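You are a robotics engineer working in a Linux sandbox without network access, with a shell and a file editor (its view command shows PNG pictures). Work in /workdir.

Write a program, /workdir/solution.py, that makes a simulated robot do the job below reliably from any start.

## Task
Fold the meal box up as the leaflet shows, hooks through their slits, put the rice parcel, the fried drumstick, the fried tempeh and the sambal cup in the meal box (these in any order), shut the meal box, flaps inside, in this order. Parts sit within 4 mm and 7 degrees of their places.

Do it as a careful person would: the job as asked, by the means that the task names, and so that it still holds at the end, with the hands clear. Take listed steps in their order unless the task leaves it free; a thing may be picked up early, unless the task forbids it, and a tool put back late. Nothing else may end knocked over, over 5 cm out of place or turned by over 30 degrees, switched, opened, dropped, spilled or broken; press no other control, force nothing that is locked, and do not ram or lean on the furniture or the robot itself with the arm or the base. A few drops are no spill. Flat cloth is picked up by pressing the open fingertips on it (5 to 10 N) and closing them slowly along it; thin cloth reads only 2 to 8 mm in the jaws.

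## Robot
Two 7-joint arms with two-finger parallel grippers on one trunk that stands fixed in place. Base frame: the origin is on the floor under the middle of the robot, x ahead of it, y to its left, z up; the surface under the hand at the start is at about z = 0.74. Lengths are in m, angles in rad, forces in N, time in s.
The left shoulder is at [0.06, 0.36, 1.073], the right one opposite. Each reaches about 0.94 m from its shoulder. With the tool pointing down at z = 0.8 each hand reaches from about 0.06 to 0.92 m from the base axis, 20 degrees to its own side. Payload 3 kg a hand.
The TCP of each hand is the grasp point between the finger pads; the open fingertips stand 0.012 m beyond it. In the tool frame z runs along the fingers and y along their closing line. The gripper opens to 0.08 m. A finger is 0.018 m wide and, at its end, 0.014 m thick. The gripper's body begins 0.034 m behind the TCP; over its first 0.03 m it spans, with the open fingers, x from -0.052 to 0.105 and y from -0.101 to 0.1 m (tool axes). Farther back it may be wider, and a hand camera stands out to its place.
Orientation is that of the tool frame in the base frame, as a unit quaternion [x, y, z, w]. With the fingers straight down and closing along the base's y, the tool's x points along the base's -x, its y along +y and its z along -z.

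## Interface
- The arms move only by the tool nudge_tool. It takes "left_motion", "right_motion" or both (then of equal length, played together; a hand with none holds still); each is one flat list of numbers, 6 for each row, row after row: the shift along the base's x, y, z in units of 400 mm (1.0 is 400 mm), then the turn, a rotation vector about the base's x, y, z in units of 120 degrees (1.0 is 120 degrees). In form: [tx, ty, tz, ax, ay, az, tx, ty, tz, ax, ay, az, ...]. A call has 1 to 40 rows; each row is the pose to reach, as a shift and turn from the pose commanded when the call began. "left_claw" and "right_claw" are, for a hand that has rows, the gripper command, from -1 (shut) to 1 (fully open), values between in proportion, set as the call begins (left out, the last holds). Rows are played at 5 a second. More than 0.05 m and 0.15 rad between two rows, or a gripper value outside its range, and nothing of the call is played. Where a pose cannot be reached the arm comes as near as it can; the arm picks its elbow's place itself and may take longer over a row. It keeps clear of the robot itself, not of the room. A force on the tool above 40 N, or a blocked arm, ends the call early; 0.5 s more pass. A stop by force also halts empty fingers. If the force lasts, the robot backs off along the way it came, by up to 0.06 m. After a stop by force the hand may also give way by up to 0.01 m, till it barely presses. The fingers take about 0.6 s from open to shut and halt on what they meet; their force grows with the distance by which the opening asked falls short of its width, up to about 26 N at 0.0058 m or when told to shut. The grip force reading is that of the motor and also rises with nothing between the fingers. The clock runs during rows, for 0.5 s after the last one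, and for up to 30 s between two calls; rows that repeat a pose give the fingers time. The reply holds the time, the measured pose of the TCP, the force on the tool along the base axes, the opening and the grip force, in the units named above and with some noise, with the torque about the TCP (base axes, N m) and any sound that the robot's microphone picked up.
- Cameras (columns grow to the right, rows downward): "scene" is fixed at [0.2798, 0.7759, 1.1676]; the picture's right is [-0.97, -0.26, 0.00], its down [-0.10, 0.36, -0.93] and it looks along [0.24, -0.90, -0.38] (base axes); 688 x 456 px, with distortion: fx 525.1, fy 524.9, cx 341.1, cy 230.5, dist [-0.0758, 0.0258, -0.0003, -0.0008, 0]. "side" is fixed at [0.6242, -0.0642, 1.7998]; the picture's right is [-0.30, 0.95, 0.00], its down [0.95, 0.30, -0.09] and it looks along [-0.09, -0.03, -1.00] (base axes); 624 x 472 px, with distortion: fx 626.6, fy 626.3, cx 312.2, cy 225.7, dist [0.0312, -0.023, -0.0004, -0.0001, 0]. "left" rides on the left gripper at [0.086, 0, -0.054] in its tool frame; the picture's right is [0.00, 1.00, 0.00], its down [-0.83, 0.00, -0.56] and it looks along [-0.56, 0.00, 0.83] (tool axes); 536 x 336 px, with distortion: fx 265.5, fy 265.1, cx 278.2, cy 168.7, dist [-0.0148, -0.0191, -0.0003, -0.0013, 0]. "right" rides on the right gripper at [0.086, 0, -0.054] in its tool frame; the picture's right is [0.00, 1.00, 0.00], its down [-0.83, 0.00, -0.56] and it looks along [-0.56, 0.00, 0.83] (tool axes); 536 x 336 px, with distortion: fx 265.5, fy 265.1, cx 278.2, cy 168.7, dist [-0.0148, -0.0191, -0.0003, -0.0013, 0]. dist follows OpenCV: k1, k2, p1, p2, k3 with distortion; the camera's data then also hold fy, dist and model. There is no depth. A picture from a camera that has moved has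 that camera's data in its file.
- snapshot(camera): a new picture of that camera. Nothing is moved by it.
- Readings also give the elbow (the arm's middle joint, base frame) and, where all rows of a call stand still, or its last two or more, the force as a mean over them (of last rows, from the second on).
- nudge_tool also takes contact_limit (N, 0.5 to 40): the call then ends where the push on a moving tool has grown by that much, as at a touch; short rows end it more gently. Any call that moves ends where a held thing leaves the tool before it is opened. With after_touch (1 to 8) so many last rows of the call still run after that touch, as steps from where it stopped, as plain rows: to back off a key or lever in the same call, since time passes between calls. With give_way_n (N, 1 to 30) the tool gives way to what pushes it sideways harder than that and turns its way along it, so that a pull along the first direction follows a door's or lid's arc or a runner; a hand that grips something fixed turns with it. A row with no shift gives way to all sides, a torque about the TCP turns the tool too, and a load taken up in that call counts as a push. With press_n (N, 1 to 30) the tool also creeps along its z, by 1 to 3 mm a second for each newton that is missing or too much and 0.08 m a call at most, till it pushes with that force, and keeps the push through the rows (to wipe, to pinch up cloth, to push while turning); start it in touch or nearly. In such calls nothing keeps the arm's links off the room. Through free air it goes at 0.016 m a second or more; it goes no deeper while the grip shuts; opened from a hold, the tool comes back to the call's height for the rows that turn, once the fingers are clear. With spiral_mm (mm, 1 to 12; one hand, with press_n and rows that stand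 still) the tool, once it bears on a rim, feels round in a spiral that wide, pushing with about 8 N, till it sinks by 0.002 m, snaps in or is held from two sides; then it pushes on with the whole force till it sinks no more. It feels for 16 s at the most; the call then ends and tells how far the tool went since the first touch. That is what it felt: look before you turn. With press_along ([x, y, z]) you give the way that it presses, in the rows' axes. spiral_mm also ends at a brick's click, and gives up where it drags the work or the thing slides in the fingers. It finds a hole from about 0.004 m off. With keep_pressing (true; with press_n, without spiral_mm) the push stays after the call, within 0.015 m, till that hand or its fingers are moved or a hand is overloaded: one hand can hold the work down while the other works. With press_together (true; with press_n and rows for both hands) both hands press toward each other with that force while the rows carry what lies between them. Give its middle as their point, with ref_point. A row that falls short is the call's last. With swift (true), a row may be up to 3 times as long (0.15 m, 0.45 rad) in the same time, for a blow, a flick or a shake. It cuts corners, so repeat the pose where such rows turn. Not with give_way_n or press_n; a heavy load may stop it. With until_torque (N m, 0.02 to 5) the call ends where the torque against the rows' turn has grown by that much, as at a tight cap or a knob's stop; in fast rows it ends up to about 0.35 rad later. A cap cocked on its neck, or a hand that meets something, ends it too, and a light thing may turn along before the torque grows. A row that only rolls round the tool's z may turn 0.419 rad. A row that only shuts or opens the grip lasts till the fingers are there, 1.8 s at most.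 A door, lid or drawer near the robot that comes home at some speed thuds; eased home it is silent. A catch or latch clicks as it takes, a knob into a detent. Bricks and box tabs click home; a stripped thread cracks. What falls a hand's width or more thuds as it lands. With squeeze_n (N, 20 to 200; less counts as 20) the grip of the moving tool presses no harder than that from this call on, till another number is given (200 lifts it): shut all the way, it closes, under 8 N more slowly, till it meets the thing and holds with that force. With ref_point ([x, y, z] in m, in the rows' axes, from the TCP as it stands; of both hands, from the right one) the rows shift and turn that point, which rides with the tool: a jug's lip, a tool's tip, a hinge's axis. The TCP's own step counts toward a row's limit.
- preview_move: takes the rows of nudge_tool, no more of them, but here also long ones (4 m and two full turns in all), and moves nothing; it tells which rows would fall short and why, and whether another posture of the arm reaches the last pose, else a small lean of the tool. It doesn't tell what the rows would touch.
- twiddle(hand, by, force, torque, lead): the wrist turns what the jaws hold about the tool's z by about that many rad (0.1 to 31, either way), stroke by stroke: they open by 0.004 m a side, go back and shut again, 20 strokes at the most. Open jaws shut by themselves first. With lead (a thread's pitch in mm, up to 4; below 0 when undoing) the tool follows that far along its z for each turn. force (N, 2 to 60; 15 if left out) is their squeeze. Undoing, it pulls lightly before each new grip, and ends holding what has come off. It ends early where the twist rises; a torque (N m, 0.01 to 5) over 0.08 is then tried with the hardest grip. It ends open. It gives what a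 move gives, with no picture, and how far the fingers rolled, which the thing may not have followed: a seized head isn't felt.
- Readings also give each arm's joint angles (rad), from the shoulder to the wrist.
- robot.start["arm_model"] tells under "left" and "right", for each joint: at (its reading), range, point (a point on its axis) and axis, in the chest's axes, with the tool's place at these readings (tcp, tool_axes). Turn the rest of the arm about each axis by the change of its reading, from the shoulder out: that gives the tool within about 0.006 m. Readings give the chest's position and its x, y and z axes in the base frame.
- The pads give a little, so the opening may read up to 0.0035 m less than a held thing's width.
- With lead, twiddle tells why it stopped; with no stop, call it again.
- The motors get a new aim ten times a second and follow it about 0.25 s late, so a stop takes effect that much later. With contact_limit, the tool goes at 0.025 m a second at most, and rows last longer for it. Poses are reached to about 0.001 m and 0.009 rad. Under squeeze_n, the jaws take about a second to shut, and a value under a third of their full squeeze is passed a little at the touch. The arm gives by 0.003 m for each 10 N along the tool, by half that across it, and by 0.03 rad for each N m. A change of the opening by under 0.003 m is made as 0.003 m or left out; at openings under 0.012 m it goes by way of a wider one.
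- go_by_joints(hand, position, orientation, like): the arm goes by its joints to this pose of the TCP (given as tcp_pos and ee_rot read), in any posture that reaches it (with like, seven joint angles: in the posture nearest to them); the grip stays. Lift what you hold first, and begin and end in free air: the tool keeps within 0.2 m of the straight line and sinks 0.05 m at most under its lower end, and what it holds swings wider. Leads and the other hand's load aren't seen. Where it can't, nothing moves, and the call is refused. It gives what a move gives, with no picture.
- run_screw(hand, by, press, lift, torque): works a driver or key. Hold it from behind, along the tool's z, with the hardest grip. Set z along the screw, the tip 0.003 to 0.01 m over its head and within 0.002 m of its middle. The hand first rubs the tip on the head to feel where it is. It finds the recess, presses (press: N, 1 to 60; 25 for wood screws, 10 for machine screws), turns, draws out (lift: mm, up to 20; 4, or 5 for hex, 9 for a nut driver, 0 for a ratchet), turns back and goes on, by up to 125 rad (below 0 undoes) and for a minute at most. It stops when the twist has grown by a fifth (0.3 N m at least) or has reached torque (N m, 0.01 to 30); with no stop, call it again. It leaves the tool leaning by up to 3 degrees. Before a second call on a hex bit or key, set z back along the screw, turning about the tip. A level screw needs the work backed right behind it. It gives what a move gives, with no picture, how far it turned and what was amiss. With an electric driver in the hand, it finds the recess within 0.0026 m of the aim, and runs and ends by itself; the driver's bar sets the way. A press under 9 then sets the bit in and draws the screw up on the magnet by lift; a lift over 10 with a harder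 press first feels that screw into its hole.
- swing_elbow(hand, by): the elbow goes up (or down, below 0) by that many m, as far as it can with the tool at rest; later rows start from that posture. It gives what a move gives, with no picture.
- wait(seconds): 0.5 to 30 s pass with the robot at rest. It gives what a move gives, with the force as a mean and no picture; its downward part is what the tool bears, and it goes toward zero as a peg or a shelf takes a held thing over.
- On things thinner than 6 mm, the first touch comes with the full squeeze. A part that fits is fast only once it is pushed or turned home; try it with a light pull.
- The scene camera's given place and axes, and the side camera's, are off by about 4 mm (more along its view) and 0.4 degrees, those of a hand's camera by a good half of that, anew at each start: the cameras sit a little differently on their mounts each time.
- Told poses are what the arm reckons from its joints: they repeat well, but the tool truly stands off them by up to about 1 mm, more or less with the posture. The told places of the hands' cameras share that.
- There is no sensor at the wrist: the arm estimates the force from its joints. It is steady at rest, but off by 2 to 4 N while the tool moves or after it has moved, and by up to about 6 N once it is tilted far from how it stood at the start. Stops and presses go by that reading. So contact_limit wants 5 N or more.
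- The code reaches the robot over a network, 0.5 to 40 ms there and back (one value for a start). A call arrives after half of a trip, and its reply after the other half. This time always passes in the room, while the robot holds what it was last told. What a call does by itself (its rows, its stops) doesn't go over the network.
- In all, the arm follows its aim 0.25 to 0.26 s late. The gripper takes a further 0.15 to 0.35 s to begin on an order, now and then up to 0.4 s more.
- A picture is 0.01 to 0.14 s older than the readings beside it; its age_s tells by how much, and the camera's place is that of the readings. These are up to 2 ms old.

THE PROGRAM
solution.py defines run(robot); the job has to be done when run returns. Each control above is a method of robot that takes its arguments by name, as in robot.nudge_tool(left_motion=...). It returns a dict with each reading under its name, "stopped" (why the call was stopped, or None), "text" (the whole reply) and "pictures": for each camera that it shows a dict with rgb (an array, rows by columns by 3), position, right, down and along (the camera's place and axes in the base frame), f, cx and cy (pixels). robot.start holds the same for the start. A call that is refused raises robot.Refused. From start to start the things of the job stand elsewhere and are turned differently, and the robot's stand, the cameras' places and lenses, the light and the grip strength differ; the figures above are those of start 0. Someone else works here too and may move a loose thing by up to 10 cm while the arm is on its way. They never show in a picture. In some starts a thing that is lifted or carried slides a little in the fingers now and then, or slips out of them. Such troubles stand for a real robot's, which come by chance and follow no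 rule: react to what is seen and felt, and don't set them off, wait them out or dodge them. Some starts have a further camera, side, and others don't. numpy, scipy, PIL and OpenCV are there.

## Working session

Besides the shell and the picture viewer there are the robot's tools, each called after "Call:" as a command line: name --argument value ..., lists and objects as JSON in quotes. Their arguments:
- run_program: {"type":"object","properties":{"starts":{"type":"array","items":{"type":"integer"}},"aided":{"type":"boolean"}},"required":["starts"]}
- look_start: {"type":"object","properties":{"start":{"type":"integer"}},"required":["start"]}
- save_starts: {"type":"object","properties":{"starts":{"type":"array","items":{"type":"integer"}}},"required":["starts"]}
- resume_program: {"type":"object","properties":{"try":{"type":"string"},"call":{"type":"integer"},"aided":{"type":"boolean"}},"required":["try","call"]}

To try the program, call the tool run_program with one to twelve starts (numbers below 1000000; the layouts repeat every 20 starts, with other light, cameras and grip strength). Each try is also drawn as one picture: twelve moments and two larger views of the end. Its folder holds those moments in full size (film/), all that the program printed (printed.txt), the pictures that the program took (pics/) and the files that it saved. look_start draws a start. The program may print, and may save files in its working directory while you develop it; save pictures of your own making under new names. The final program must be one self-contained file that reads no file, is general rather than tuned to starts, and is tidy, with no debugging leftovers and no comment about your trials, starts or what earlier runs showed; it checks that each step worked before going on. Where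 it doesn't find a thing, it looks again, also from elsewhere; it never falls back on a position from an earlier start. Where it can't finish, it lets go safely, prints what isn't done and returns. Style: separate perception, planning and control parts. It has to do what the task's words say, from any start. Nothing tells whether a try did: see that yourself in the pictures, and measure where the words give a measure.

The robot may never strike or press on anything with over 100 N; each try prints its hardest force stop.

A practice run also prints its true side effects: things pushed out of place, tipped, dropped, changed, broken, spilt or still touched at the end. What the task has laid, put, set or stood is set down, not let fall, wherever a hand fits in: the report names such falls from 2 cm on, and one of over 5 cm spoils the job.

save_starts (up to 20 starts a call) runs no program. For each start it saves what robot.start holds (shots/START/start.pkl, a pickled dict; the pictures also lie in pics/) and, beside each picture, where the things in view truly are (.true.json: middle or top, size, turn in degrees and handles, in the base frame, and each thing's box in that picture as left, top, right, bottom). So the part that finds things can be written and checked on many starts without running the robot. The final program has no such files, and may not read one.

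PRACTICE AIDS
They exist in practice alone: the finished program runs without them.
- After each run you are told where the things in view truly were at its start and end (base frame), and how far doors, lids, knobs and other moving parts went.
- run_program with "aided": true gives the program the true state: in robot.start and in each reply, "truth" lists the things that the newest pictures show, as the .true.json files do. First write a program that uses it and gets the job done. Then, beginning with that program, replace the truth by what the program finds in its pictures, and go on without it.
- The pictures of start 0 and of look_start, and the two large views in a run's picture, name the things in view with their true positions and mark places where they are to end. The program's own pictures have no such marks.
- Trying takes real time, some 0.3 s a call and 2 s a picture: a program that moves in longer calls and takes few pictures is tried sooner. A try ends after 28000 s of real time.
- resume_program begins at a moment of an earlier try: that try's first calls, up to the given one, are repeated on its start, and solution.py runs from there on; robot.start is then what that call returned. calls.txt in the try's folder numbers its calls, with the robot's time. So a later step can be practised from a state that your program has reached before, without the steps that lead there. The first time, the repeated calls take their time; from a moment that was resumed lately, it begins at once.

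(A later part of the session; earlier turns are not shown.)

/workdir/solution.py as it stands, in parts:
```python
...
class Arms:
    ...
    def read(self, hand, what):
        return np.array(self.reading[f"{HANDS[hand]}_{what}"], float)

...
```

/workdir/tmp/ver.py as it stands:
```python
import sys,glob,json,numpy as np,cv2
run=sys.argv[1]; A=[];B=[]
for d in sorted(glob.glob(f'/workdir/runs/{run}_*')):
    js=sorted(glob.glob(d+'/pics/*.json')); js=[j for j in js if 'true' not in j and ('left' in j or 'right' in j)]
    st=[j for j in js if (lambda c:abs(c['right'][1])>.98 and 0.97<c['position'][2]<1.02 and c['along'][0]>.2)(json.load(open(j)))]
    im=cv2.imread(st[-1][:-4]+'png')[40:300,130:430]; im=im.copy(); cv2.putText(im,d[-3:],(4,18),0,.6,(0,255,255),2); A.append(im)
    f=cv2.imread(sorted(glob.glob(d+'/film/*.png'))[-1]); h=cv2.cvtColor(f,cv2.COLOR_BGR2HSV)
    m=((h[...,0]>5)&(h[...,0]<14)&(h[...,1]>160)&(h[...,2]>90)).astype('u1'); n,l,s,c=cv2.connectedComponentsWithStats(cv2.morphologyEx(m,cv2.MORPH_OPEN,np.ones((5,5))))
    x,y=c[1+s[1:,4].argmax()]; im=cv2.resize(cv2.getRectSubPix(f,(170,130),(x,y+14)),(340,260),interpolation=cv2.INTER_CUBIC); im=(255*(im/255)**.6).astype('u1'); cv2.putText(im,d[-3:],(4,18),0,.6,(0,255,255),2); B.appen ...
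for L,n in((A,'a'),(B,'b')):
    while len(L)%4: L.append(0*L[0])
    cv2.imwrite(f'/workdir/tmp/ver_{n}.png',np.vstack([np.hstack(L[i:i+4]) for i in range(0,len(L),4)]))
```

View /workdir/tmp/ver_a.png

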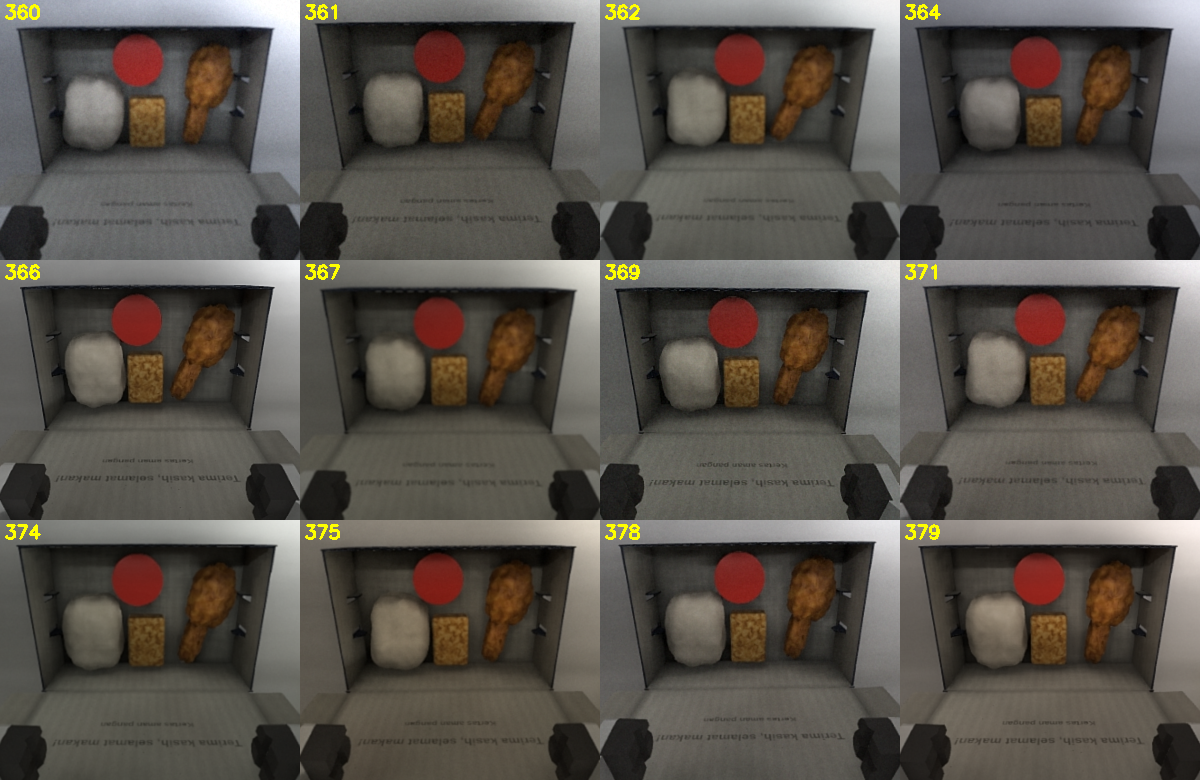

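View /workdir/tmp/ver_b.png

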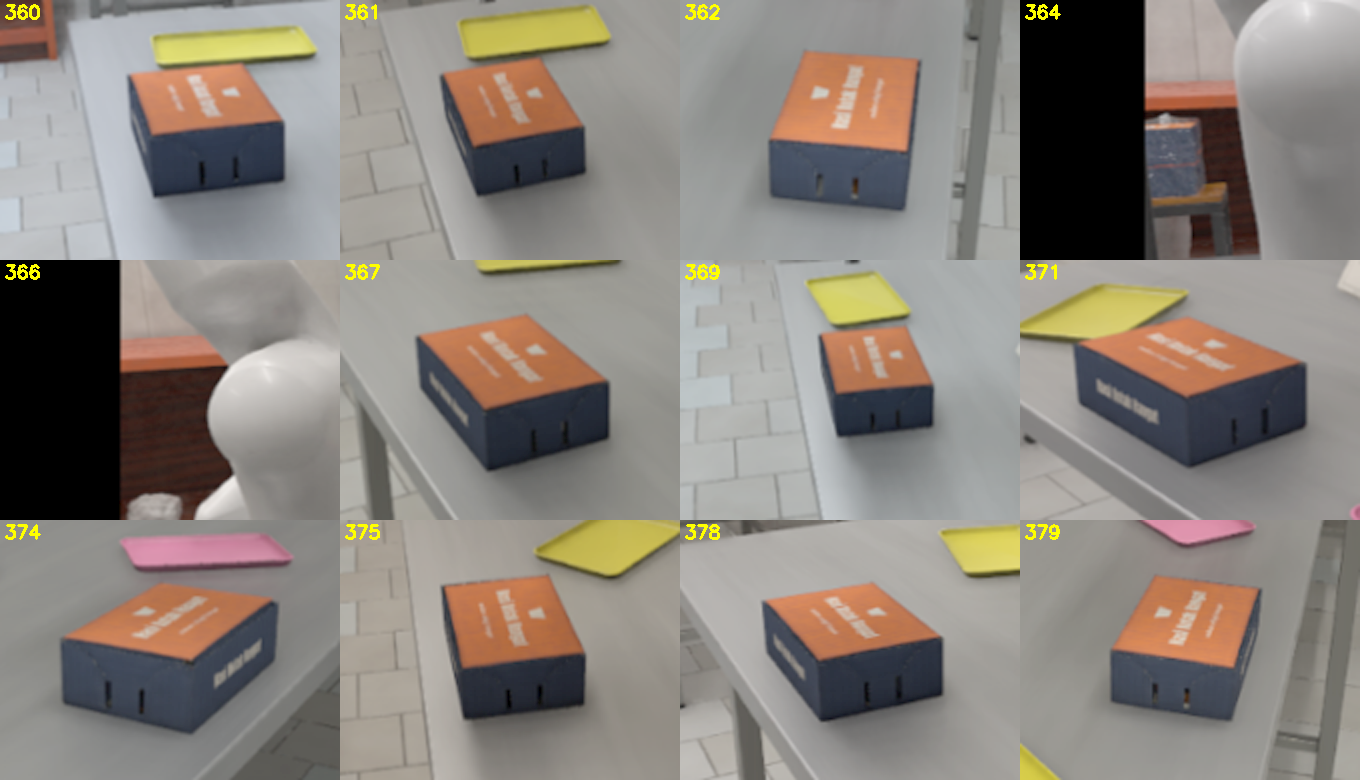

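```bash
cd /workdir; python3 - <<'E'
import cv2,glob,numpy as np
cv2.imwrite('tmp/ver_c.png',np.hstack([cv2.imread(sorted(glob.glob(f'runs/099_start{s}/film/*.png'))[-1]) for s in (364,366)]))
E
grep -n "#" solution.py | grep -v "=====" | cut -c1-170; grep -n "open(\|print(\|^import\|^from" solution.py | cut -c1-150; sed -n 1,30p solution.py; awk 'length>120' solution.py | wc -l; python3 -m pyflakes solution.py 2>&1 | head; grep -n -i "trial\|earlier\| run \|start [0-9]\|layout\|tuned\|truth\|debug\|TODO" solution.py | head
```

```text
16:# Geometry. Lengths are in mm and angles in degrees throughout.
89:# The box frame lies on the table under the middle of the floor, with y toward the lid and z up.
119:    # Both the floor and the back wall are reckoned from the table, as the box may rest on either of them.
165:# A colour is a range of hues and the least saturation.
177:# Perception
622:# Planning. With the lid toward the robot, the side x > 0 of the box is the left hand's,
623:# so a hand's number (+1 or -1) also names its side.
631:# For each food, in the order of packing: how far along it the fingers grip, about where they set it down,
632:# and in which directions they then push it, as they cannot let go of it next to a wall.
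637:# Stages for tucking_pose that take the folded flap in over the front wall, for each opening of the fingers.
638:# These have to open step by step, or the lid would wedge between them as it comes level.
772:    # Pressed on a side wall the blank follows a turn well; pressed on its floor, it does little more than shift.
910:        # Only the middle half of its breadth needs a free way; the rest may brush past its neighbours.
971:# Control
1038:                # Two open fingers on the card count as holding it, so that letting go of it stops the move.
1095:# The job: a row of tasks, each of which is checked and, if need be, tried again.
1799:            self.arms.wait(6)  # A lid that is bent already takes up part of the roll, so the crease needs time to set.
6:import re
7:from contextlib import suppress
8:from functools import cached_property, partial
10:import cv2
11:import numpy as np
12:from scipy import ndimage
13:from scipy.spatial.transform import Rotation
866:def footprint(food, pose):
877:        others = [part for other, pose in packed.items() if other is not food for part in footprint(other, pose)]
888:        low = np.vstack([held.apply(np.insert(part, 2, 0, axis=1)) for part in footprint(self.food, Pose())]
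908:        outline = np.vstack(footprint(self.food, pose))
1226:                print(f"Setback in trying to {self.aim}: {setback}")
1595:            print(f"Setback in carrying the {food.name}: {setback}")
1732:                print("The sambal cup has fallen over in the box, where there is no room to stand it up.")
1878:        print("Not done:", "; ".join(task.aim for task in tasks))
1880:        print("The meal box is folded, filled and shut.")
"""Folds a card meal box from its flat blank, puts four foods in it and shuts it with the flaps inside.

Card springs back, so most creases are folded well past square and left to return. The box is found and
checked by fitting a jointed model of its blank to the edges in the pictures of the hands' cameras.
"""
import re
from contextlib import suppress
from functools import cached_property, partial

import cv2
import numpy as np
from scipy import ndimage
from scipy.spatial.transform import Rotation

# ======================================================================================
# Geometry. Lengths are in mm and angles in degrees throughout.
# ======================================================================================

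LEFT, RIGHT = 1, -1
HANDS = {LEFT: "left", RIGHT: "right"}
FAST = 220
TABLE = 740
TRAY_FLOOR = 4
TIP = 12


def vec(*values):
    return np.array(values, float)


0
python3.13: No module named pyflakes
451:        slopes = np.column_stack([np.hstack([each.shift(trial, moves.get(each.view.hand, Pose())) for each in edges])
452:                                  for trial, moves in map(changed, 0.01 * np.eye(len(doubt)))]) / 0.01
504:        """Of the lines that run right across in front of the robot, the farthest; the others are on the floor."""
567:                trial = pose @ flat_pose(x, y, 0, yaw)
568:                merit, pose = max((merit, pose), (self.merit(trial), trial), key=lambda each: each[0])
```

View /workdir/tmp/ver_c.png

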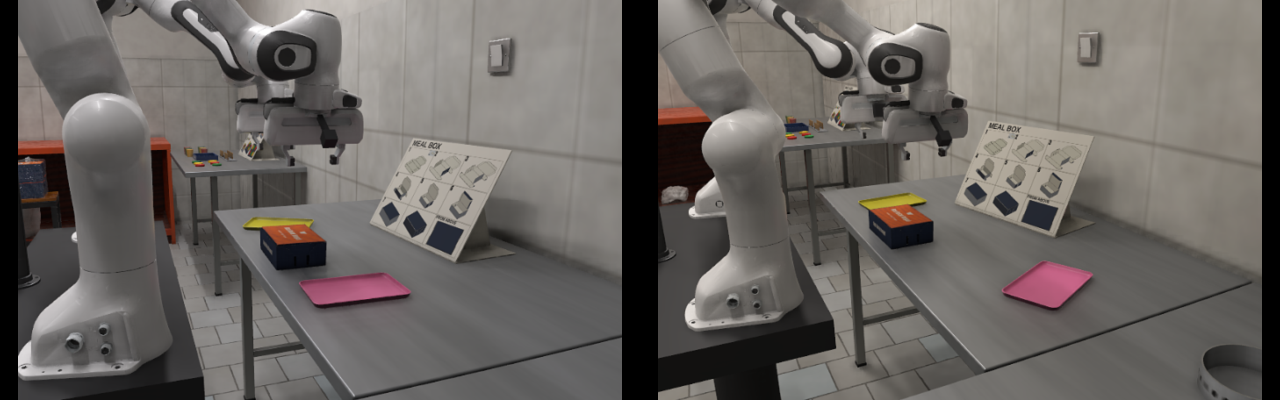

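Call:
run_program --starts '[363,365,368,370,372,373,376,377]'

```text
start 363: the program ran to its end; ended at 910 s after 554 calls; force stops 2, the hardest at 40 N; side effects: none; picture: runs/100_start363/film.png
truly, at the start (base frame, m): meal box middle [0.523, 0.017, 0.741], turned 129.0 degrees; rice parcel middle [0.604, -0.37, 0.76], turned 109.0 degrees; meal box inside top [0.523, 0.017, 0.741], turned 129.0 degrees; fried drumstick middle [0.521, 0.34, 0.759], turned 165.0 degrees; fried tempeh middle [0.538, 0.43, 0.753], turned 151.0 degrees; sambal cup middle [0.692, -0.333, 0.757], turned 113.0 degrees; meal box front right hook middle [0.497, 0.17, 0.741], turned to 0.0 degrees (shut 90.0, open 0.0); meal box front right corner tab middle [0.521, 0.156, 0.741], turned to 0.0 degrees (shut 90.0, open 0.0); yellow tray middle [0.517, 0.369, 0.746], turned 157.0 degrees; meal box right wall middle [0.449, 0.108, 0.741], turned to 0.0 degrees (shut 90.0, open 0.0); meal box back left hook middle [0.548, -0.136, 0.741], turned to 0.0 degrees (shut 90.0, open 0.0); meal box left lid wing middle [0.448, -0.166, 0.741], turned to 0.0 degrees (shut 90.0, open 0.0); meal box back left corner tab middle [0.525, -0.121, 0.741], turned to 0.0 degrees (shut 90.0, open 0.0); meal box back right hook middle [0.378, 0.074, 0.741], turned to 0.0 degrees (shut 90.0, open 0.0); meal box front wall middle [0.59, 0.072, 0.741], turned to -0.0 degrees (shut 90.0, open 0.0); meal box back right corner tab middle [0.388, 0.048, 0.741], turned to 0.0 degrees (shut 90.0, open 0.0)
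truly, at the end (base frame, m): meal box middle [0.44, -0.004, 0.741], turned -89.0 degrees; rice parcel middle [0.453, -0.052, 0.757], turned 101.0 degrees; meal box inside top [0.44, -0.004, 0.741], turned -89.0 degrees; fried drumstick middle [0.442, 0.045, 0.756], turned 78.0 degrees; fried tempeh middle [0.468, -0.004, 0.75], turned 180.0 degrees; sambal cup middle [0.41, -0.01, 0.754], turned 92.0 degrees; meal box right lid wing middle [0.443, -0.089, 0.789], turned to 93.1 degrees (shut 90.0, open 0.0); meal box left lid wing middle [0.441, 0.082, 0.789], turned to 92.3 degrees (shut 90.0, open 0.0); meal box right wall middle [0.44, -0.092, 0.77], turned to 89.8 degrees (shut 90.0, open 0.0); meal box left wall middle [0.439, 0.085, 0.77], turned to 89.7 degrees (shut 90.0, open 0.0); meal box back left corner tab middle [0.479, 0.087, 0.768], turned to 89.6 degrees (shut 90.0, open 0.0); meal box back right corner tab middle [0.481, -0.094, 0.768], turned to 89.6 degrees (shut 90.0, open 0.0); meal box front right corner tab middle [0.401, -0.094, 0.768], turned to 89.6 degrees (shut 90.0, open 0.0); meal box front left corner tab middle [0.399, 0.086, 0.768], turned to 89.6 degrees (shut 90.0, open 0.0); meal box back left hook middle [0.457, 0.082, 0.76], turned to 89.6 degrees (shut 90.0, open 0.0); meal box back right hook middle [0.459, -0.089, 0.76], turned to 89.9 degrees (shut 90.0, open 0.0)
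truly, parts that move: meal box front right hook turns from 90 (shut) to 0 (open) degrees: 0 at the start, -0.2 to 172 on the way, 90 at the end; meal box front right corner tab turns from 90 (shut) to 0 (open) degrees: 0 at the start, -0.2 to 90.6 on the way, 89.6 at the end; meal box right wall turns from 90 (shut) to 0 (open) degrees: 0 at the start, 0 to 167.7 on the way, 89.8 at the end; meal box back left hook turns from 90 (shut) to 0 (open) degrees: 0 at the start, -0.2 to 172 on the way, 89.6 at the end; meal box left lid wing turns from 90 (shut) to 0 (open) degrees: 0 at the start, -0.2 to 172 on the way, 92.3 at the end; meal box back left corner tab turns from 90 (shut) to 0 (open) degrees: 0 at the start, -0.2 to 123.1 on the way, 89.6 at the end; meal box back right hook turns from 90 (shut) to 0 (open) degrees: 0 at the start, -0.3 to 172 on the way, 89.9 at the end; meal box front wall turns from 90 (shut) to 0 (open) degrees: -0 at the start, -0 to 90.5 on the way, 89.6 at the end
Setback in trying to slide the blank to the table's edge: a move was stopped in row 5 (left hand): the force on the tool passed its limit at 40 N (the readings are from after the stop); the commanded pose is now the measured one
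Setback in trying to fold the back left hook: a move was stopped in row 7 (left hand): the force on the tool passed its limit at 40 N (the readings are from after the stop); the commanded pose is now the measured one
The meal box is folded, filled and shut.

start 365: the program ran to its end; ended at 903 s after 540 calls; force stops 0; side effects: none; picture: runs/100_start365/film.png
truly, at the start (base frame, m): meal box middle [0.614, 0.057, 0.741], turned -21.0 degrees; rice parcel middle [0.572, -0.389, 0.76], turned -172.0 degrees; meal box inside top [0.614, 0.057, 0.741], turned -21.0 degrees; fried drumstick middle [0.666, 0.428, 0.759], turned -94.0 degrees; fried tempeh middle [0.574, 0.428, 0.753], turned -108.0 degrees; sambal cup middle [0.552, -0.296, 0.757], turned -168.0 degrees; pink tray middle [0.563, -0.35, 0.746], turned -168.0 degrees; meal box front wall middle [0.583, -0.024, 0.741], turned to -0.0 degrees (shut 90.0, open 0.0); meal box back left hook middle [0.515, 0.177, 0.741], turned to 0.0 degrees (shut 90.0, open 0.0); meal box back left corner tab middle [0.543, 0.176, 0.741], turned to 0.0 degrees (shut 90.0, open 0.0); meal box front left corner tab middle [0.482, 0.016, 0.741], turned to 0.0 degrees (shut 90.0, open 0.0); meal box left wall middle [0.505, 0.099, 0.741], turned to 0.0 degrees (shut 90.0, open 0.0); meal box left lid wing middle [0.587, 0.253, 0.741], turned to 0.0 degrees (shut 90.0, open 0.0); meal box front left hook middle [0.461, 0.034, 0.741], turned to 0.0 degrees (shut 90.0, open 0.0); meal box front right corner tab middle [0.686, -0.061, 0.741], turned to 0.0 degrees (shut 90.0, open 0.0); meal box front right hook middle [0.713, -0.062, 0.741], turned to 0.0 degrees (shut 90.0, open 0.0)
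truly, at the end (base frame, m): meal box middle [0.537, 0.004, 0.741], turned -90.0 degrees; rice parcel middle [0.558, -0.046, 0.757], turned 82.0 degrees; meal box inside top [0.537, 0.004, 0.741], turned -90.0 degrees; fried drumstick middle [0.537, 0.054, 0.756], turned 77.0 degrees; meal box right lid wing middle [0.539, -0.082, 0.788], turned to 92.4 degrees (shut 90.0, open 0.0); meal box left lid wing middle [0.539, 0.089, 0.788], turned to 92.2 degrees (shut 90.0, open 0.0); meal box right wall middle [0.537, -0.085, 0.77], turned to 89.6 degrees (shut 90.0, open 0.0); meal box left wall middle [0.536, 0.092, 0.77], turned to 89.8 degrees (shut 90.0, open 0.0); meal box back right corner tab middle [0.577, -0.086, 0.768], turned to 89.4 degrees (shut 90.0, open 0.0); meal box back left corner tab middle [0.577, 0.094, 0.768], turned to 89.7 degrees (shut 90.0, open 0.0); meal box front right corner tab middle [0.497, -0.087, 0.768], turned to 89.7 degrees (shut 90.0, open 0.0); meal box front left corner tab middle [0.497, 0.094, 0.768], turned to 89.9 degrees (shut 90.0, open 0.0); meal box back right hook middle [0.555, -0.082, 0.76], turned to 89.9 degrees (shut 90.0, open 0.0); meal box back left hook middle [0.555, 0.089, 0.76], turned to 90.0 degrees (shut 90.0, open 0.0); meal box front right hook middle [0.518, -0.082, 0.759], turned to 89.1 degrees (shut 90.0, open 0.0); meal box front left hook middle [0.518, 0.089, 0.759], turned to 90.1 degrees (shut 90.0, open 0.0)
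truly, parts that move: meal box front wall turns from 90 (shut) to 0 (open) degrees: -0 at the start, -0 to 90.5 on the way, 89.6 at the end; meal box back left hook turns from 90 (shut) to 0 (open) degrees: 0 at the start, -0.1 to 172 on the way, 90 at the end; meal box back left corner tab turns from 90 (shut) to 0 (open) degrees: 0 at the start, -0.2 to 126.6 on the way, 89.7 at the end; meal box front left corner tab turns from 90 (shut) to 0 (open) degrees: 0 at the start, -0.2 to 90.7 on the way, 89.9 at the end; meal box left wall turns from 90 (shut) to 0 (open) degrees: 0 at the start, 0 to 168.6 on the way, 89.8 at the end; meal box left lid wing turns from 90 (shut) to 0 (open) degrees: 0 at the start, -1.9 to 172 on the way, 92.2 at the end; meal box front left hook turns from 90 (shut) to 0 (open) degrees: 0 at the start, -0.1 to 172 on the way, 90.1 at the end; meal box front right corner tab turns from 90 (shut) to 0 (open) degrees: 0 at the start, -0.2 to 90.6 on the way, 89.7 at the end
The meal box is folded, filled and shut.

start 368: the program ran to its end; ended at 899 s after 530 calls; force stops 0; side effects: none; picture: runs/100_start368/film.png
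truly, at the start (base frame, m): meal box middle [0.623, 0.013, 0.741], turned -169.0 degrees; rice parcel middle [0.602, -0.333, 0.76], turned 23.0 degrees; meal box inside top [0.623, 0.013, 0.741], turned -169.0 degrees; fried drumstick middle [0.676, 0.365, 0.759], turned 45.0 degrees; fried tempeh middle [0.746, 0.306, 0.753], turned 31.0 degrees; sambal cup middle [0.645, -0.418, 0.757], turned 27.0 degrees; yellow tray middle [0.703, 0.355, 0.746], turned 37.0 degrees; meal box front wall middle [0.605, 0.098, 0.741], turned to -0.0 degrees (shut 90.0, open 0.0); meal box front left corner tab middle [0.712, 0.118, 0.741], turned to 0.0 degrees (shut 90.0, open 0.0); meal box front left hook middle [0.74, 0.114, 0.741], turned to 0.0 degrees (shut 90.0, open 0.0); meal box front right corner tab middle [0.499, 0.075, 0.741], turned to 0.0 degrees (shut 90.0, open 0.0); meal box right lid wing middle [0.563, -0.176, 0.741], turned to 0.0 degrees (shut 90.0, open 0.0); pink tray middle [0.62, -0.369, 0.746], turned 27.0 degrees; meal box tuck flap middle [0.671, -0.226, 0.741], turned to 0.0 degrees (shut 90.0, open 0.0); meal box left wall middle [0.738, 0.036, 0.741], turned to 0.0 degrees (shut 90.0, open 0.0); meal box front right hook middle [0.475, 0.061, 0.741], turned to 0.0 degrees (shut 90.0, open 0.0)
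truly, at the end (base frame, m): meal box middle [0.541, 0.005, 0.741], turned -89.0 degrees; rice parcel middle [0.555, -0.045, 0.757], turned 94.0 degrees; meal box inside top [0.541, 0.005, 0.741], turned -89.0 degrees; fried drumstick middle [0.54, 0.059, 0.756], turned 80.0 degrees; fried tempeh middle [0.567, 0.005, 0.75], turned 0.0 degrees; sambal cup middle [0.512, -0.004, 0.754], turned 7.0 degrees; meal box right lid wing middle [0.544, -0.081, 0.788], turned to 92.8 degrees (shut 90.0, open 0.0); meal box left lid wing middle [0.542, 0.09, 0.788], turned to 92.6 degrees (shut 90.0, open 0.0); meal box right wall middle [0.542, -0.084, 0.77], turned to 89.6 degrees (shut 90.0, open 0.0); meal box left wall middle [0.54, 0.093, 0.77], turned to 89.8 degrees (shut 90.0, open 0.0); meal box back left corner tab middle [0.58, 0.095, 0.768], turned to 89.7 degrees (shut 90.0, open 0.0); meal box front right corner tab middle [0.503, -0.086, 0.768], turned to 89.7 degrees (shut 90.0, open 0.0); meal box back right corner tab middle [0.582, -0.085, 0.768], turned to 89.7 degrees (shut 90.0, open 0.0); meal box front left corner tab middle [0.5, 0.094, 0.768], turned to 90.1 degrees (shut 90.0, open 0.0); meal box back right hook middle [0.561, -0.081, 0.759], turned to 90.4 degrees (shut 90.0, open 0.0); meal box back left hook middle [0.559, 0.09, 0.759], turned to 89.9 degrees (shut 90.0, open 0.0)
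truly, parts that move: meal box front wall turns from 90 (shut) to 0 (open) degrees: -0 at the start, -0 to 90.5 on the way, 89.6 at the end; meal box front left corner tab turns from 90 (shut) to 0 (open) degrees: 0 at the start, -0.2 to 90.7 on the way, 90.1 at the end; meal box front left hook turns from 90 (shut) to 0 (open) degrees: 0 at the start, -0.1 to 172 on the way, 89.9 at the end; meal box front right corner tab turns from 90 (shut) to 0 (open) degrees: 0 at the start, -0.2 to 90.6 on the way, 89.7 at the end; meal box right lid wing turns from 90 (shut) to 0 (open) degrees: 0 at the start, -1.5 to 172 on the way, 92.8 at the end; meal box tuck flap turns from 90 (shut) to 0 (open) degrees: 0 at the start, -2.4 to 110.3 on the way, 87.1 at the end; meal box left wall turns from 90 (shut) to 0 (open) degrees: 0 at the start, 0 to 169.1 on the way, 89.8 at the end; meal box front right hook turns from 90 (shut) to 0 (open) degrees: 0 at the start, -0.2 to 172 on the way, 92.8 at the end
The meal box is folded, filled and shut.

start 370: the program ran to its end; ended at 892 s after 530 calls; force stops 0; side effects: none; picture: runs/100_start370/film.png
truly, at the start (base frame, m): meal box middle [0.686, -0.259, 0.741], turned 54.0 degrees; rice parcel middle [0.685, -0.539, 0.76], turned 24.0 degrees; meal box inside top [0.686, -0.259, 0.741], turned 54.0 degrees; fried drumstick middle [0.627, 0.257, 0.759], turned 18.0 degrees; fried tempeh middle [0.663, 0.172, 0.753], turned 4.0 degrees; sambal cup middle [0.73, -0.623, 0.757], turned 28.0 degrees; meal box back left hook middle [0.545, -0.324, 0.741], turned to 0.0 degrees (shut 90.0, open 0.0); meal box back left corner tab middle [0.553, -0.297, 0.741], turned to 0.0 degrees (shut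 90.0, open 0.0); meal box right lid wing middle [0.603, -0.08, 0.741], turned to 0.0 degrees (shut 90.0, open 0.0); meal box left wall middle [0.617, -0.354, 0.741], turned to 0.0 degrees (shut 90.0, open 0.0); meal box left lid wing middle [0.49, -0.235, 0.741], turned to 0.0 degrees (shut 90.0, open 0.0); meal box front left hook middle [0.668, -0.413, 0.741], turned to 0.0 degrees (shut 90.0, open 0.0); meal box tuck flap middle [0.489, -0.116, 0.741], turned to 0.0 degrees (shut 90.0, open 0.0); meal box back right corner tab middle [0.681, -0.121, 0.741], turned to 0.0 degrees (shut 90.0, open 0.0); meal box lid middle [0.546, -0.157, 0.741], turned to -0.0 degrees (shut 90.0, open 0.0); meal box back right hook middle [0.704, -0.105, 0.741], turned to 0.0 degrees (shut 90.0, open 0.0)
truly, at the end (base frame, m): meal box middle [0.538, -0.074, 0.741], turned -91.0 degrees; rice parcel middle [0.557, -0.125, 0.757], turned 81.0 degrees; meal box inside top [0.538, -0.074, 0.741], turned -91.0 degrees; fried drumstick middle [0.546, -0.024, 0.756], turned 74.0 degrees; sambal cup middle [0.511, -0.082, 0.754], turned 23.0 degrees; meal box right lid wing middle [0.539, -0.159, 0.789], turned to 92.3 degrees (shut 90.0, open 0.0); meal box left lid wing middle [0.541, 0.012, 0.789], turned to 92.9 degrees (shut 90.0, open 0.0); meal box right wall middle [0.537, -0.162, 0.77], turned to 90.2 degrees (shut 90.0, open 0.0); meal box left wall middle [0.539, 0.015, 0.77], turned to 89.6 degrees (shut 90.0, open 0.0); meal box back right corner tab middle [0.577, -0.164, 0.768], turned to 89.7 degrees (shut 90.0, open 0.0); meal box back left corner tab middle [0.579, 0.016, 0.768], turned to 89.6 degrees (shut 90.0, open 0.0); meal box front right corner tab middle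 [0.497, -0.163, 0.768], turned to 89.8 degrees (shut 90.0, open 0.0); meal box front left corner tab middle [0.499, 0.017, 0.768], turned to 89.6 degrees (shut 90.0, open 0.0); meal box back right hook middle [0.556, -0.159, 0.759], turned to 89.9 degrees (shut 90.0, open 0.0); meal box front right hook middle [0.519, -0.159, 0.759], turned to 92.8 degrees (shut 90.0, open 0.0); meal box back left hook middle [0.557, 0.012, 0.759], turned to 90.2 degrees (shut 90.0, open 0.0)
truly, parts that move: meal box back left hook turns from 90 (shut) to 0 (open) degrees: 0 at the start, -0.2 to 172 on the way, 90.2 at the end; meal box back left corner tab turns from 90 (shut) to 0 (open) degrees: 0 at the start, -0.2 to 122.8 on the way, 89.6 at the end; meal box right lid wing turns from 90 (shut) to 0 (open) degrees: 0 at the start, -2.1 to 172 on the way, 92.3 at the end; meal box left wall turns from 90 (shut) to 0 (open) degrees: 0 at the start, 0 to 167.9 on the way, 89.6 at the end; meal box left lid wing turns from 90 (shut) to 0 (open) degrees: 0 at the start, -0.4 to 172 on the way, 92.9 at the end; meal box front left hook turns from 90 (shut) to 0 (open) degrees: 0 at the start, -0.1 to 172 on the way, 90.4 at the end; meal box tuck flap turns from 90 (shut) to 0 (open) degrees: 0 at the start, -0.7 to 110.8 on the way, 88.1 at the end; meal box back right corner tab turns from 90 (shut) to 0 (open) degrees: 0 at the start, -0.2 to 122.9 on the way, 89.7 at the end
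The meal box is folded, filled and shut.

start 372: the program ran to its end; ended at 889 s after 525 calls; force stops 0; side effects: none; picture: runs/100_start372/film.png
truly, at the start (base frame, m): meal box middle [0.687, 0.057, 0.741], turned 103.0 degrees; rice parcel middle [0.524, -0.214, 0.76], turned 4.0 degrees; meal box inside top [0.687, 0.057, 0.741], turned 103.0 degrees; fried drumstick middle [0.688, 0.405, 0.759], turned -34.0 degrees; fried tempeh middle [0.643, 0.325, 0.753], turned -48.0 degrees; sambal cup middle [0.537, -0.308, 0.757], turned 8.0 degrees; pink tray middle [0.53, -0.254, 0.746], turned 8.0 degrees; yellow tray middle [0.683, 0.377, 0.746], turned -42.0 degrees; meal box left lid wing middle [0.539, -0.074, 0.741], turned to 0.0 degrees (shut 90.0, open 0.0); meal box back left hook middle [0.642, -0.092, 0.741], turned to 0.0 degrees (shut 90.0, open 0.0); meal box back left corner tab middle [0.627, -0.068, 0.741], turned to 0.0 degrees (shut 90.0, open 0.0); meal box back right hook middle [0.583, 0.172, 0.741], turned to 0.0 degrees (shut 90.0, open 0.0); meal box tuck flap middle [0.449, 0.003, 0.741], turned to 0.0 degrees (shut 90.0, open 0.0); meal box lid middle [0.518, 0.019, 0.741], turned to -0.0 degrees (shut 90.0, open 0.0); meal box right wall middle [0.661, 0.171, 0.741], turned to 0.0 degrees (shut 90.0, open 0.0); meal box left wall middle [0.712, -0.057, 0.741], turned to 0.0 degrees (shut 90.0, open 0.0)
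truly, at the end (base frame, m): meal box middle [0.529, 0.049, 0.741], turned -90.0 degrees; rice parcel middle [0.543, -0.004, 0.757], turned -95.0 degrees; meal box inside top [0.529, 0.049, 0.741], turned -90.0 degrees; fried drumstick middle [0.529, 0.1, 0.756], turned 73.0 degrees; fried tempeh middle [0.555, 0.047, 0.75], turned 0.0 degrees; sambal cup middle [0.502, 0.039, 0.754], turned -13.0 degrees; meal box left lid wing middle [0.532, 0.134, 0.789], turned to 92.2 degrees (shut 90.0, open 0.0); meal box right lid wing middle [0.532, -0.036, 0.789], turned to 92.3 degrees (shut 90.0, open 0.0); meal box left wall middle [0.529, 0.137, 0.77], turned to 90.0 degrees (shut 90.0, open 0.0); meal box right wall middle [0.53, -0.039, 0.77], turned to 89.6 degrees (shut 90.0, open 0.0); meal box back left corner tab middle [0.569, 0.139, 0.768], turned to 89.7 degrees (shut 90.0, open 0.0); meal box back right corner tab middle [0.57, -0.041, 0.768], turned to 89.6 degrees (shut 90.0, open 0.0); meal box front left corner tab middle [0.489, 0.139, 0.768], turned to 89.6 degrees (shut 90.0, open 0.0); meal box front right corner tab middle [0.49, -0.041, 0.768], turned to 89.8 degrees (shut 90.0, open 0.0); meal box back left hook middle [0.548, 0.134, 0.76], turned to 89.7 degrees (shut 90.0, open 0.0); meal box front left hook middle [0.511, 0.134, 0.759], turned to 90.1 degrees (shut 90.0, open 0.0)
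truly, parts that move: meal box left lid wing turns from 90 (shut) to 0 (open) degrees: 0 at the start, -2 to 172 on the way, 92.2 at the end; meal box back left hook turns from 90 (shut) to 0 (open) degrees: 0 at the start, -0.2 to 172 on the way, 89.7 at the end; meal box back left corner tab turns from 90 (shut) to 0 (open) degrees: 0 at the start, -0.1 to 125.3 on the way, 89.7 at the end; meal box back right hook turns from 90 (shut) to 0 (open) degrees: 0 at the start, -0.3 to 172 on the way, 90.4 at the end; meal box tuck flap turns from 90 (shut) to 0 (open) degrees: 0 at the start, -1.2 to 105.3 on the way, 86 at the end; meal box lid turns from 90 (shut) to 0 (open) degrees: -0 at the start, -3.2 to 90.4 on the way, 90.4 at the end; meal box right wall turns from 90 (shut) to 0 (open) degrees: 0 at the start, 0 to 167.8 on the way, 89.6 at the end; meal box left wall turns from 90 (shut) to 0 (open) degrees: 0 at the start, 0 to 167.8 on the way, 90 at the end
The meal box is folded, filled and shut.

start 373: the program ran to its end; ended at 955 s after 571 calls; force stops 2, the hardest at 40 N; side effects: none; picture: runs/100_start373/film.png
truly, at the start (base frame, m): meal box middle [0.528, -0.153, 0.741], turned -51.0 degrees; rice parcel middle [0.61, -0.501, 0.76], turned -70.0 degrees; meal box inside top [0.528, -0.153, 0.741], turned -51.0 degrees; fried drumstick middle [0.555, 0.211, 0.759], turned 8.0 degrees; fried tempeh middle [0.574, 0.122, 0.753], turned -6.0 degrees; sambal cup middle [0.523, -0.539, 0.757], turned -66.0 degrees; meal box front wall middle [0.461, -0.208, 0.741], turned to -0.0 degrees (shut 90.0, open 0.0); meal box front right corner tab middle [0.53, -0.292, 0.741], turned to 0.0 degrees (shut 90.0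, open 0.0); meal box back left hook middle [0.501, 0.0, 0.741], turned to 0.0 degrees (shut 90.0, open 0.0); yellow tray middle [0.569, 0.187, 0.746], turned 0.0 degrees; meal box front right hook middle [0.554, -0.306, 0.741], turned to 0.0 degrees (shut 90.0, open 0.0); meal box left lid wing middle [0.601, 0.03, 0.741], turned to 0.0 degrees (shut 90.0, open 0.0); meal box back left corner tab middle [0.525, -0.015, 0.741], turned to 0.0 degrees (shut 90.0, open 0.0); meal box front left corner tab middle [0.393, -0.123, 0.741], turned to 0.0 degrees (shut 90.0, open 0.0); meal box right wall middle [0.602, -0.244, 0.741], turned to 0.0 degrees (shut 90.0, open 0.0); meal box left wall middle [0.454, -0.062, 0.741], turned to 0.0 degrees (shut 90.0, open 0.0)
truly, at the end (base frame, m): meal box middle [0.483, -0.119, 0.741], turned -89.0 degrees; rice parcel middle [0.503, -0.169, 0.757], turned -91.0 degrees; meal box inside top [0.483, -0.119, 0.741], turned -89.0 degrees; fried tempeh middle [0.509, -0.119, 0.75], turned 0.0 degrees; sambal cup middle [0.453, -0.127, 0.754], turned -70.0 degrees; meal box right lid wing middle [0.487, -0.204, 0.789], turned to 92.9 degrees (shut 90.0, open 0.0); meal box left lid wing middle [0.484, -0.033, 0.789], turned to 92.6 degrees (shut 90.0, open 0.0); meal box right wall middle [0.485, -0.207, 0.77], turned to 89.8 degrees (shut 90.0, open 0.0); meal box left wall middle [0.482, -0.03, 0.77], turned to 89.8 degrees (shut 90.0, open 0.0); meal box back right corner tab middle [0.525, -0.208, 0.768], turned to 89.7 degrees (shut 90.0, open 0.0); meal box back left corner tab middle [0.522, -0.028, 0.768], turned to 89.7 degrees (shut 90.0, open 0.0); meal box front right corner tab middle [0.445, -0.21, 0.768], turned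 to 89.6 degrees (shut 90.0, open 0.0); meal box front left corner tab middle [0.442, -0.029, 0.768], turned to 89.6 degrees (shut 90.0, open 0.0); meal box back right hook middle [0.503, -0.204, 0.759], turned to 89.8 degrees (shut 90.0, open 0.0); meal box front right hook middle [0.467, -0.204, 0.759], turned to 89.5 degrees (shut 90.0, open 0.0); meal box back left hook middle [0.5, -0.033, 0.759], turned to 90.1 degrees (shut 90.0, open 0.0)
truly, parts that move: meal box front wall turns from 90 (shut) to 0 (open) degrees: -0 at the start, -0 to 90.5 on the way, 89.4 at the end; meal box front right corner tab turns from 90 (shut) to 0 (open) degrees: 0 at the start, -0.2 to 90.6 on the way, 89.6 at the end; meal box back left hook turns from 90 (shut) to 0 (open) degrees: 0 at the start, -0.1 to 172 on the way, 90.1 at the end; meal box front right hook turns from 90 (shut) to 0 (open) degrees: 0 at the start, -0.4 to 172 on the way, 89.5 at the end; meal box left lid wing turns from 90 (shut) to 0 (open) degrees: 0 at the start, -0.7 to 172 on the way, 92.6 at the end; meal box back left corner tab turns from 90 (shut) to 0 (open) degrees: 0 at the start, -0.1 to 123.8 on the way, 89.7 at the end; meal box front left corner tab turns from 90 (shut) to 0 (open) degrees: 0 at the start, -0.2 to 90.6 on the way, 89.6 at the end; meal box right wall turns from 90 (shut) to 0 (open) degrees: 0 at the start, 0 to 167.7 on the way, 89.8 at the end
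Setback in trying to slide the blank to the table's edge: a move was stopped in row 40 (right hand): the force on the tool passed its limit at 40 N (the readings are from after the stop); the commanded pose is now the measured one
Setback in trying to slide the blank to the table's edge: a move was stopped in row 11 (right hand): the force on the tool passed its limit at 40 N (the readings are from after the stop); the commanded pose is now the measured one
The meal box is folded, filled and shut.

start 376: the program ran to its end; ended at 874 s after 527 calls; force stops 0; side effects: none; picture: runs/100_start376/film.png
truly, at the start (base frame, m): meal box middle [0.519, -0.145, 0.741], turned 163.0 degrees; rice parcel middle [0.68, -0.445, 0.76], turned -94.0 degrees; meal box inside top [0.519, -0.145, 0.742], turned 163.0 degrees; fried drumstick middle [0.57, 0.191, 0.759], turned 127.0 degrees; fried tempeh middle [0.639, 0.252, 0.753], turned 113.0 degrees; sambal cup middle [0.585, -0.445, 0.758], turned -90.0 degrees; meal box lid middle [0.47, -0.311, 0.741], turned to -0.0 degrees (shut 90.0, open 0.0); meal box back wall middle [0.494, -0.229, 0.741], turned to -0.0 degrees (shut 90.0, open 0.0); meal box right lid wing middle [0.378, -0.284, 0.741], turned to 0.0 degrees (shut 90.0, open 0.0); meal box tuck flap middle [0.45, -0.379, 0.741], turned to 0.0 degrees (shut 90.0, open 0.0); meal box back right corner tab middle [0.39, -0.196, 0.741], turned to 0.0 degrees (shut 90.0, open 0.0); meal box left lid wing middle [0.561, -0.338, 0.741], turned to -0.0 degrees (shut 90.0, open 0.0); meal box back right hook middle [0.368, -0.18, 0.741], turned to 0.0 degrees (shut 90.0, open 0.0); meal box back left corner tab middle [0.599, -0.258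, 0.741], turned to 0.0 degrees (shut 90.0, open 0.0); yellow tray middle [0.584, 0.216, 0.746], turned 119.0 degrees; meal box back left hook middle [0.627, -0.257, 0.741], turned to 0.0 degrees (shut 90.0, open 0.0)
truly, at the end (base frame, m): meal box middle [0.481, -0.084, 0.741], turned -89.0 degrees; rice parcel middle [0.498, -0.134, 0.757], turned -89.0 degrees; meal box inside top [0.481, -0.084, 0.741], turned -89.0 degrees; fried drumstick middle [0.485, -0.034, 0.756], turned 72.0 degrees; fried tempeh middle [0.507, -0.084, 0.75], turned -180.0 degrees; sambal cup middle [0.451, -0.094, 0.754], turned -98.0 degrees; meal box right lid wing middle [0.484, -0.169, 0.788], turned to 93.2 degrees (shut 90.0, open 0.0); meal box left lid wing middle [0.481, 0.001, 0.788], turned to 93.0 degrees (shut 90.0, open 0.0); meal box left wall middle [0.479, 0.004, 0.77], turned to 89.6 degrees (shut 90.0, open 0.0); meal box right wall middle [0.482, -0.173, 0.77], turned to 89.6 degrees (shut 90.0, open 0.0); meal box back left corner tab middle [0.519, 0.007, 0.768], turned to 89.6 degrees (shut 90.0, open 0.0); meal box back right corner tab middle [0.522, -0.174, 0.768], turned to 89.6 degrees (shut 90.0, open 0.0); meal box front right corner tab middle [0.443, -0.175, 0.768], turned to 89.6 degrees (shut 90.0, open 0.0); meal box front left corner tab middle [0.439, 0.005, 0.768], turned to 89.7 degrees (shut 90.0, open 0.0); meal box back left hook middle [0.498, 0.002, 0.759], turned to 90.2 degrees (shut 90.0, open 0.0); meal box back right hook middle [0.501, -0.169, 0.759], turned to 89.7 degrees (shut 90.0, open 0.0)
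truly, parts that move: meal box lid turns from 90 (shut) to 0 (open) degrees: -0 at the start, -3.5 to 91.1 on the way, 91.1 at the end; meal box back wall turns from 90 (shut) to 0 (open) degrees: -0 at the start, -0 to 90.5 on the way, 89.2 at the end; meal box right lid wing turns from 90 (shut) to 0 (open) degrees: 0 at the start, -0.7 to 172 on the way, 93.2 at the end; meal box tuck flap turns from 90 (shut) to 0 (open) degrees: 0 at the start, -2.2 to 109 on the way, 86.4 at the end; meal box back right corner tab turns from 90 (shut) to 0 (open) degrees: 0 at the start, -0.1 to 122.4 on the way, 89.6 at the end; meal box left lid wing turns from 90 (shut) to 0 (open) degrees: -0 at the start, -0.4 to 172 on the way, 93 at the end; meal box back right hook turns from 90 (shut) to 0 (open) degrees: 0 at the start, -0.2 to 172 on the way, 89.7 at the end; meal box back left corner tab turns from 90 (shut) to 0 (open) degrees: 0 at the start, -0.2 to 123.5 on the way, 89.6 at the end
The meal box is folded, filled and shut.

start 377: the program ran to its end; ended at 949 s after 574 calls; force stops 1, the hardest at 40 N; side effects: none; picture: runs/100_start377/film.png
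truly, at the start (base frame, m): meal box middle [0.619, -0.055, 0.741], turned -1.0 degrees; rice parcel middle [0.709, -0.362, 0.76], turned -121.0 degrees; meal box inside top [0.619, -0.055, 0.741], turned -1.0 degrees; fried drumstick middle [0.664, 0.415, 0.759], turned -153.0 degrees; fried tempeh middle [0.617, 0.494, 0.753], turned -167.0 degrees; sambal cup middle [0.625, -0.319, 0.757], turned -117.0 degrees; meal box tuck flap middle [0.624, 0.189, 0.741], turned to 0.0 degrees (shut 90.0, open 0.0); meal box lid middle [0.623, 0.118, 0.741], turned to -0.0 degrees (shut 90.0, open 0.0); meal box left lid wing middle [0.527, 0.12, 0.741], turned to 0.0 degrees (shut 90.0, open 0.0); meal box right lid wing middle [0.718, 0.116, 0.741], turned to 0.0 degrees (shut 90.0, open 0.0); yellow tray middle [0.642, 0.434, 0.746], turned -161.0 degrees; meal box back wall middle [0.621, 0.032, 0.741], turned to -0.0 degrees (shut 90.0, open 0.0); meal box front left corner tab middle [0.509, -0.138, 0.741], turned to 0.0 degrees (shut 90.0, open 0.0); meal box front left hook middle [0.483, -0.128, 0.741], turned to 0.0 degrees (shut 90.0, open 0.0); meal box back left corner tab middle [0.512, 0.033, 0.741], turned to 0.0 degrees (shut 90.0, open 0.0); meal box front wall middle [0.618, -0.142, 0.741], turned to -0.0 degrees (shut 90.0, open 0.0)
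truly, at the end (base frame, m): meal box middle [0.542, 0.005, 0.741], turned -90.0 degrees; rice parcel middle [0.56, -0.046, 0.757], turned -95.0 degrees; meal box inside top [0.542, 0.005, 0.741], turned -90.0 degrees; fried drumstick middle [0.543, 0.059, 0.756], turned 79.0 degrees; fried tempeh middle [0.572, 0.004, 0.75], turned 178.0 degrees; sambal cup middle [0.513, -0.002, 0.754], turned -140.0 degrees; meal box right lid wing middle [0.543, -0.081, 0.789], turned to 91.0 degrees (shut 90.0, open 0.0); meal box left lid wing middle [0.544, 0.09, 0.789], turned to 92.8 degrees (shut 90.0, open 0.0); meal box right wall middle [0.541, -0.084, 0.77], turned to 89.6 degrees (shut 90.0, open 0.0); meal box left wall middle [0.542, 0.093, 0.77], turned to 89.7 degrees (shut 90.0, open 0.0); meal box back right corner tab middle [0.581, -0.086, 0.768], turned to 89.4 degrees (shut 90.0, open 0.0); meal box front right corner tab middle [0.501, -0.085, 0.768], turned to 89.7 degrees (shut 90.0, open 0.0); meal box back left corner tab middle [0.582, 0.094, 0.768], turned to 89.7 degrees (shut 90.0, open 0.0); meal box front left corner tab middle [0.502, 0.095, 0.768], turned to 89.6 degrees (shut 90.0, open 0.0); meal box front right hook middle [0.522, -0.081, 0.76], turned to 89.9 degrees (shut 90.0, open 0.0); meal box back right hook middle [0.559, -0.081, 0.759], turned to 89.9 degrees (shut 90.0, open 0.0)
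truly, parts that move: meal box tuck flap turns from 90 (shut) to 0 (open) degrees: 0 at the start, -1.1 to 106.2 on the way, 87.2 at the end; meal box lid turns from 90 (shut) to 0 (open) degrees: -0 at the start, -3 to 89.8 on the way, 89.8 at the end; meal box left lid wing turns from 90 (shut) to 0 (open) degrees: 0 at the start, -2.3 to 172 on the way, 92.8 at the end; meal box right lid wing turns from 90 (shut) to 0 (open) degrees: 0 at the start, -0.2 to 172 on the way, 91 at the end; meal box back wall turns from 90 (shut) to 0 (open) degrees: -0 at the start, -0 to 90.5 on the way, 89.5 at the end; meal box front left corner tab turns from 90 (shut) to 0 (open) degrees: 0 at the start, -0.2 to 90.6 on the way, 89.6 at the end; meal box front left hook turns from 90 (shut) to 0 (open) degrees: 0 at the start, -0.1 to 172 on the way, 89.8 at the end; meal box back left corner tab turns from 90 (shut) to 0 (open) degrees: 0 at the start, -0.2 to 125.9 on the way, 89.7 at the end
Setback in trying to bend the back right tab: a move was stopped in row 7 (right hand): the force on the tool passed its limit at 40 N (the readings are from after the stop); the commanded pose is now the measured one
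The meal box is folded, filled and shut.
```

```bash
cd /workdir; cmp solution.py sol_099.py && echo same
python3 - <<'E'
s=open('tmp/ver.py').read()
s=s.replace("n,l,s,c=cv2","m[:,:110]=0; m[:150]=0; n,l,s,c=cv2")
open('tmp/ver.py','w').write(s)
E
python3 tmp/ver.py 100; python3 - <<'E'
import cv2,numpy as np
a,b=cv2.imread('/workdir/tmp/ver_a.png'),cv2.imread('/workdir/tmp/ver_b.png')
cv2.imwrite('/workdir/tmp/ver_c.png',np.vstack([a,cv2.resize(b,(a.shape[1],int(b.shape[0]*a.shape[1]/b.shape[1])))]))
E
cat runs/099_*/printed.txt runs/100_*/printed.txt | cut -c1-70 | sort | uniq -c
```

```text
same
      1 Setback in trying to bend the back right tab: a move was stopped in ro
      2 Setback in trying to fold the back left hook: a move was stopped in ro
      3 Setback in trying to slide the blank to the table's edge: a move was s
     20 The meal box is folded, filled and shut.
```

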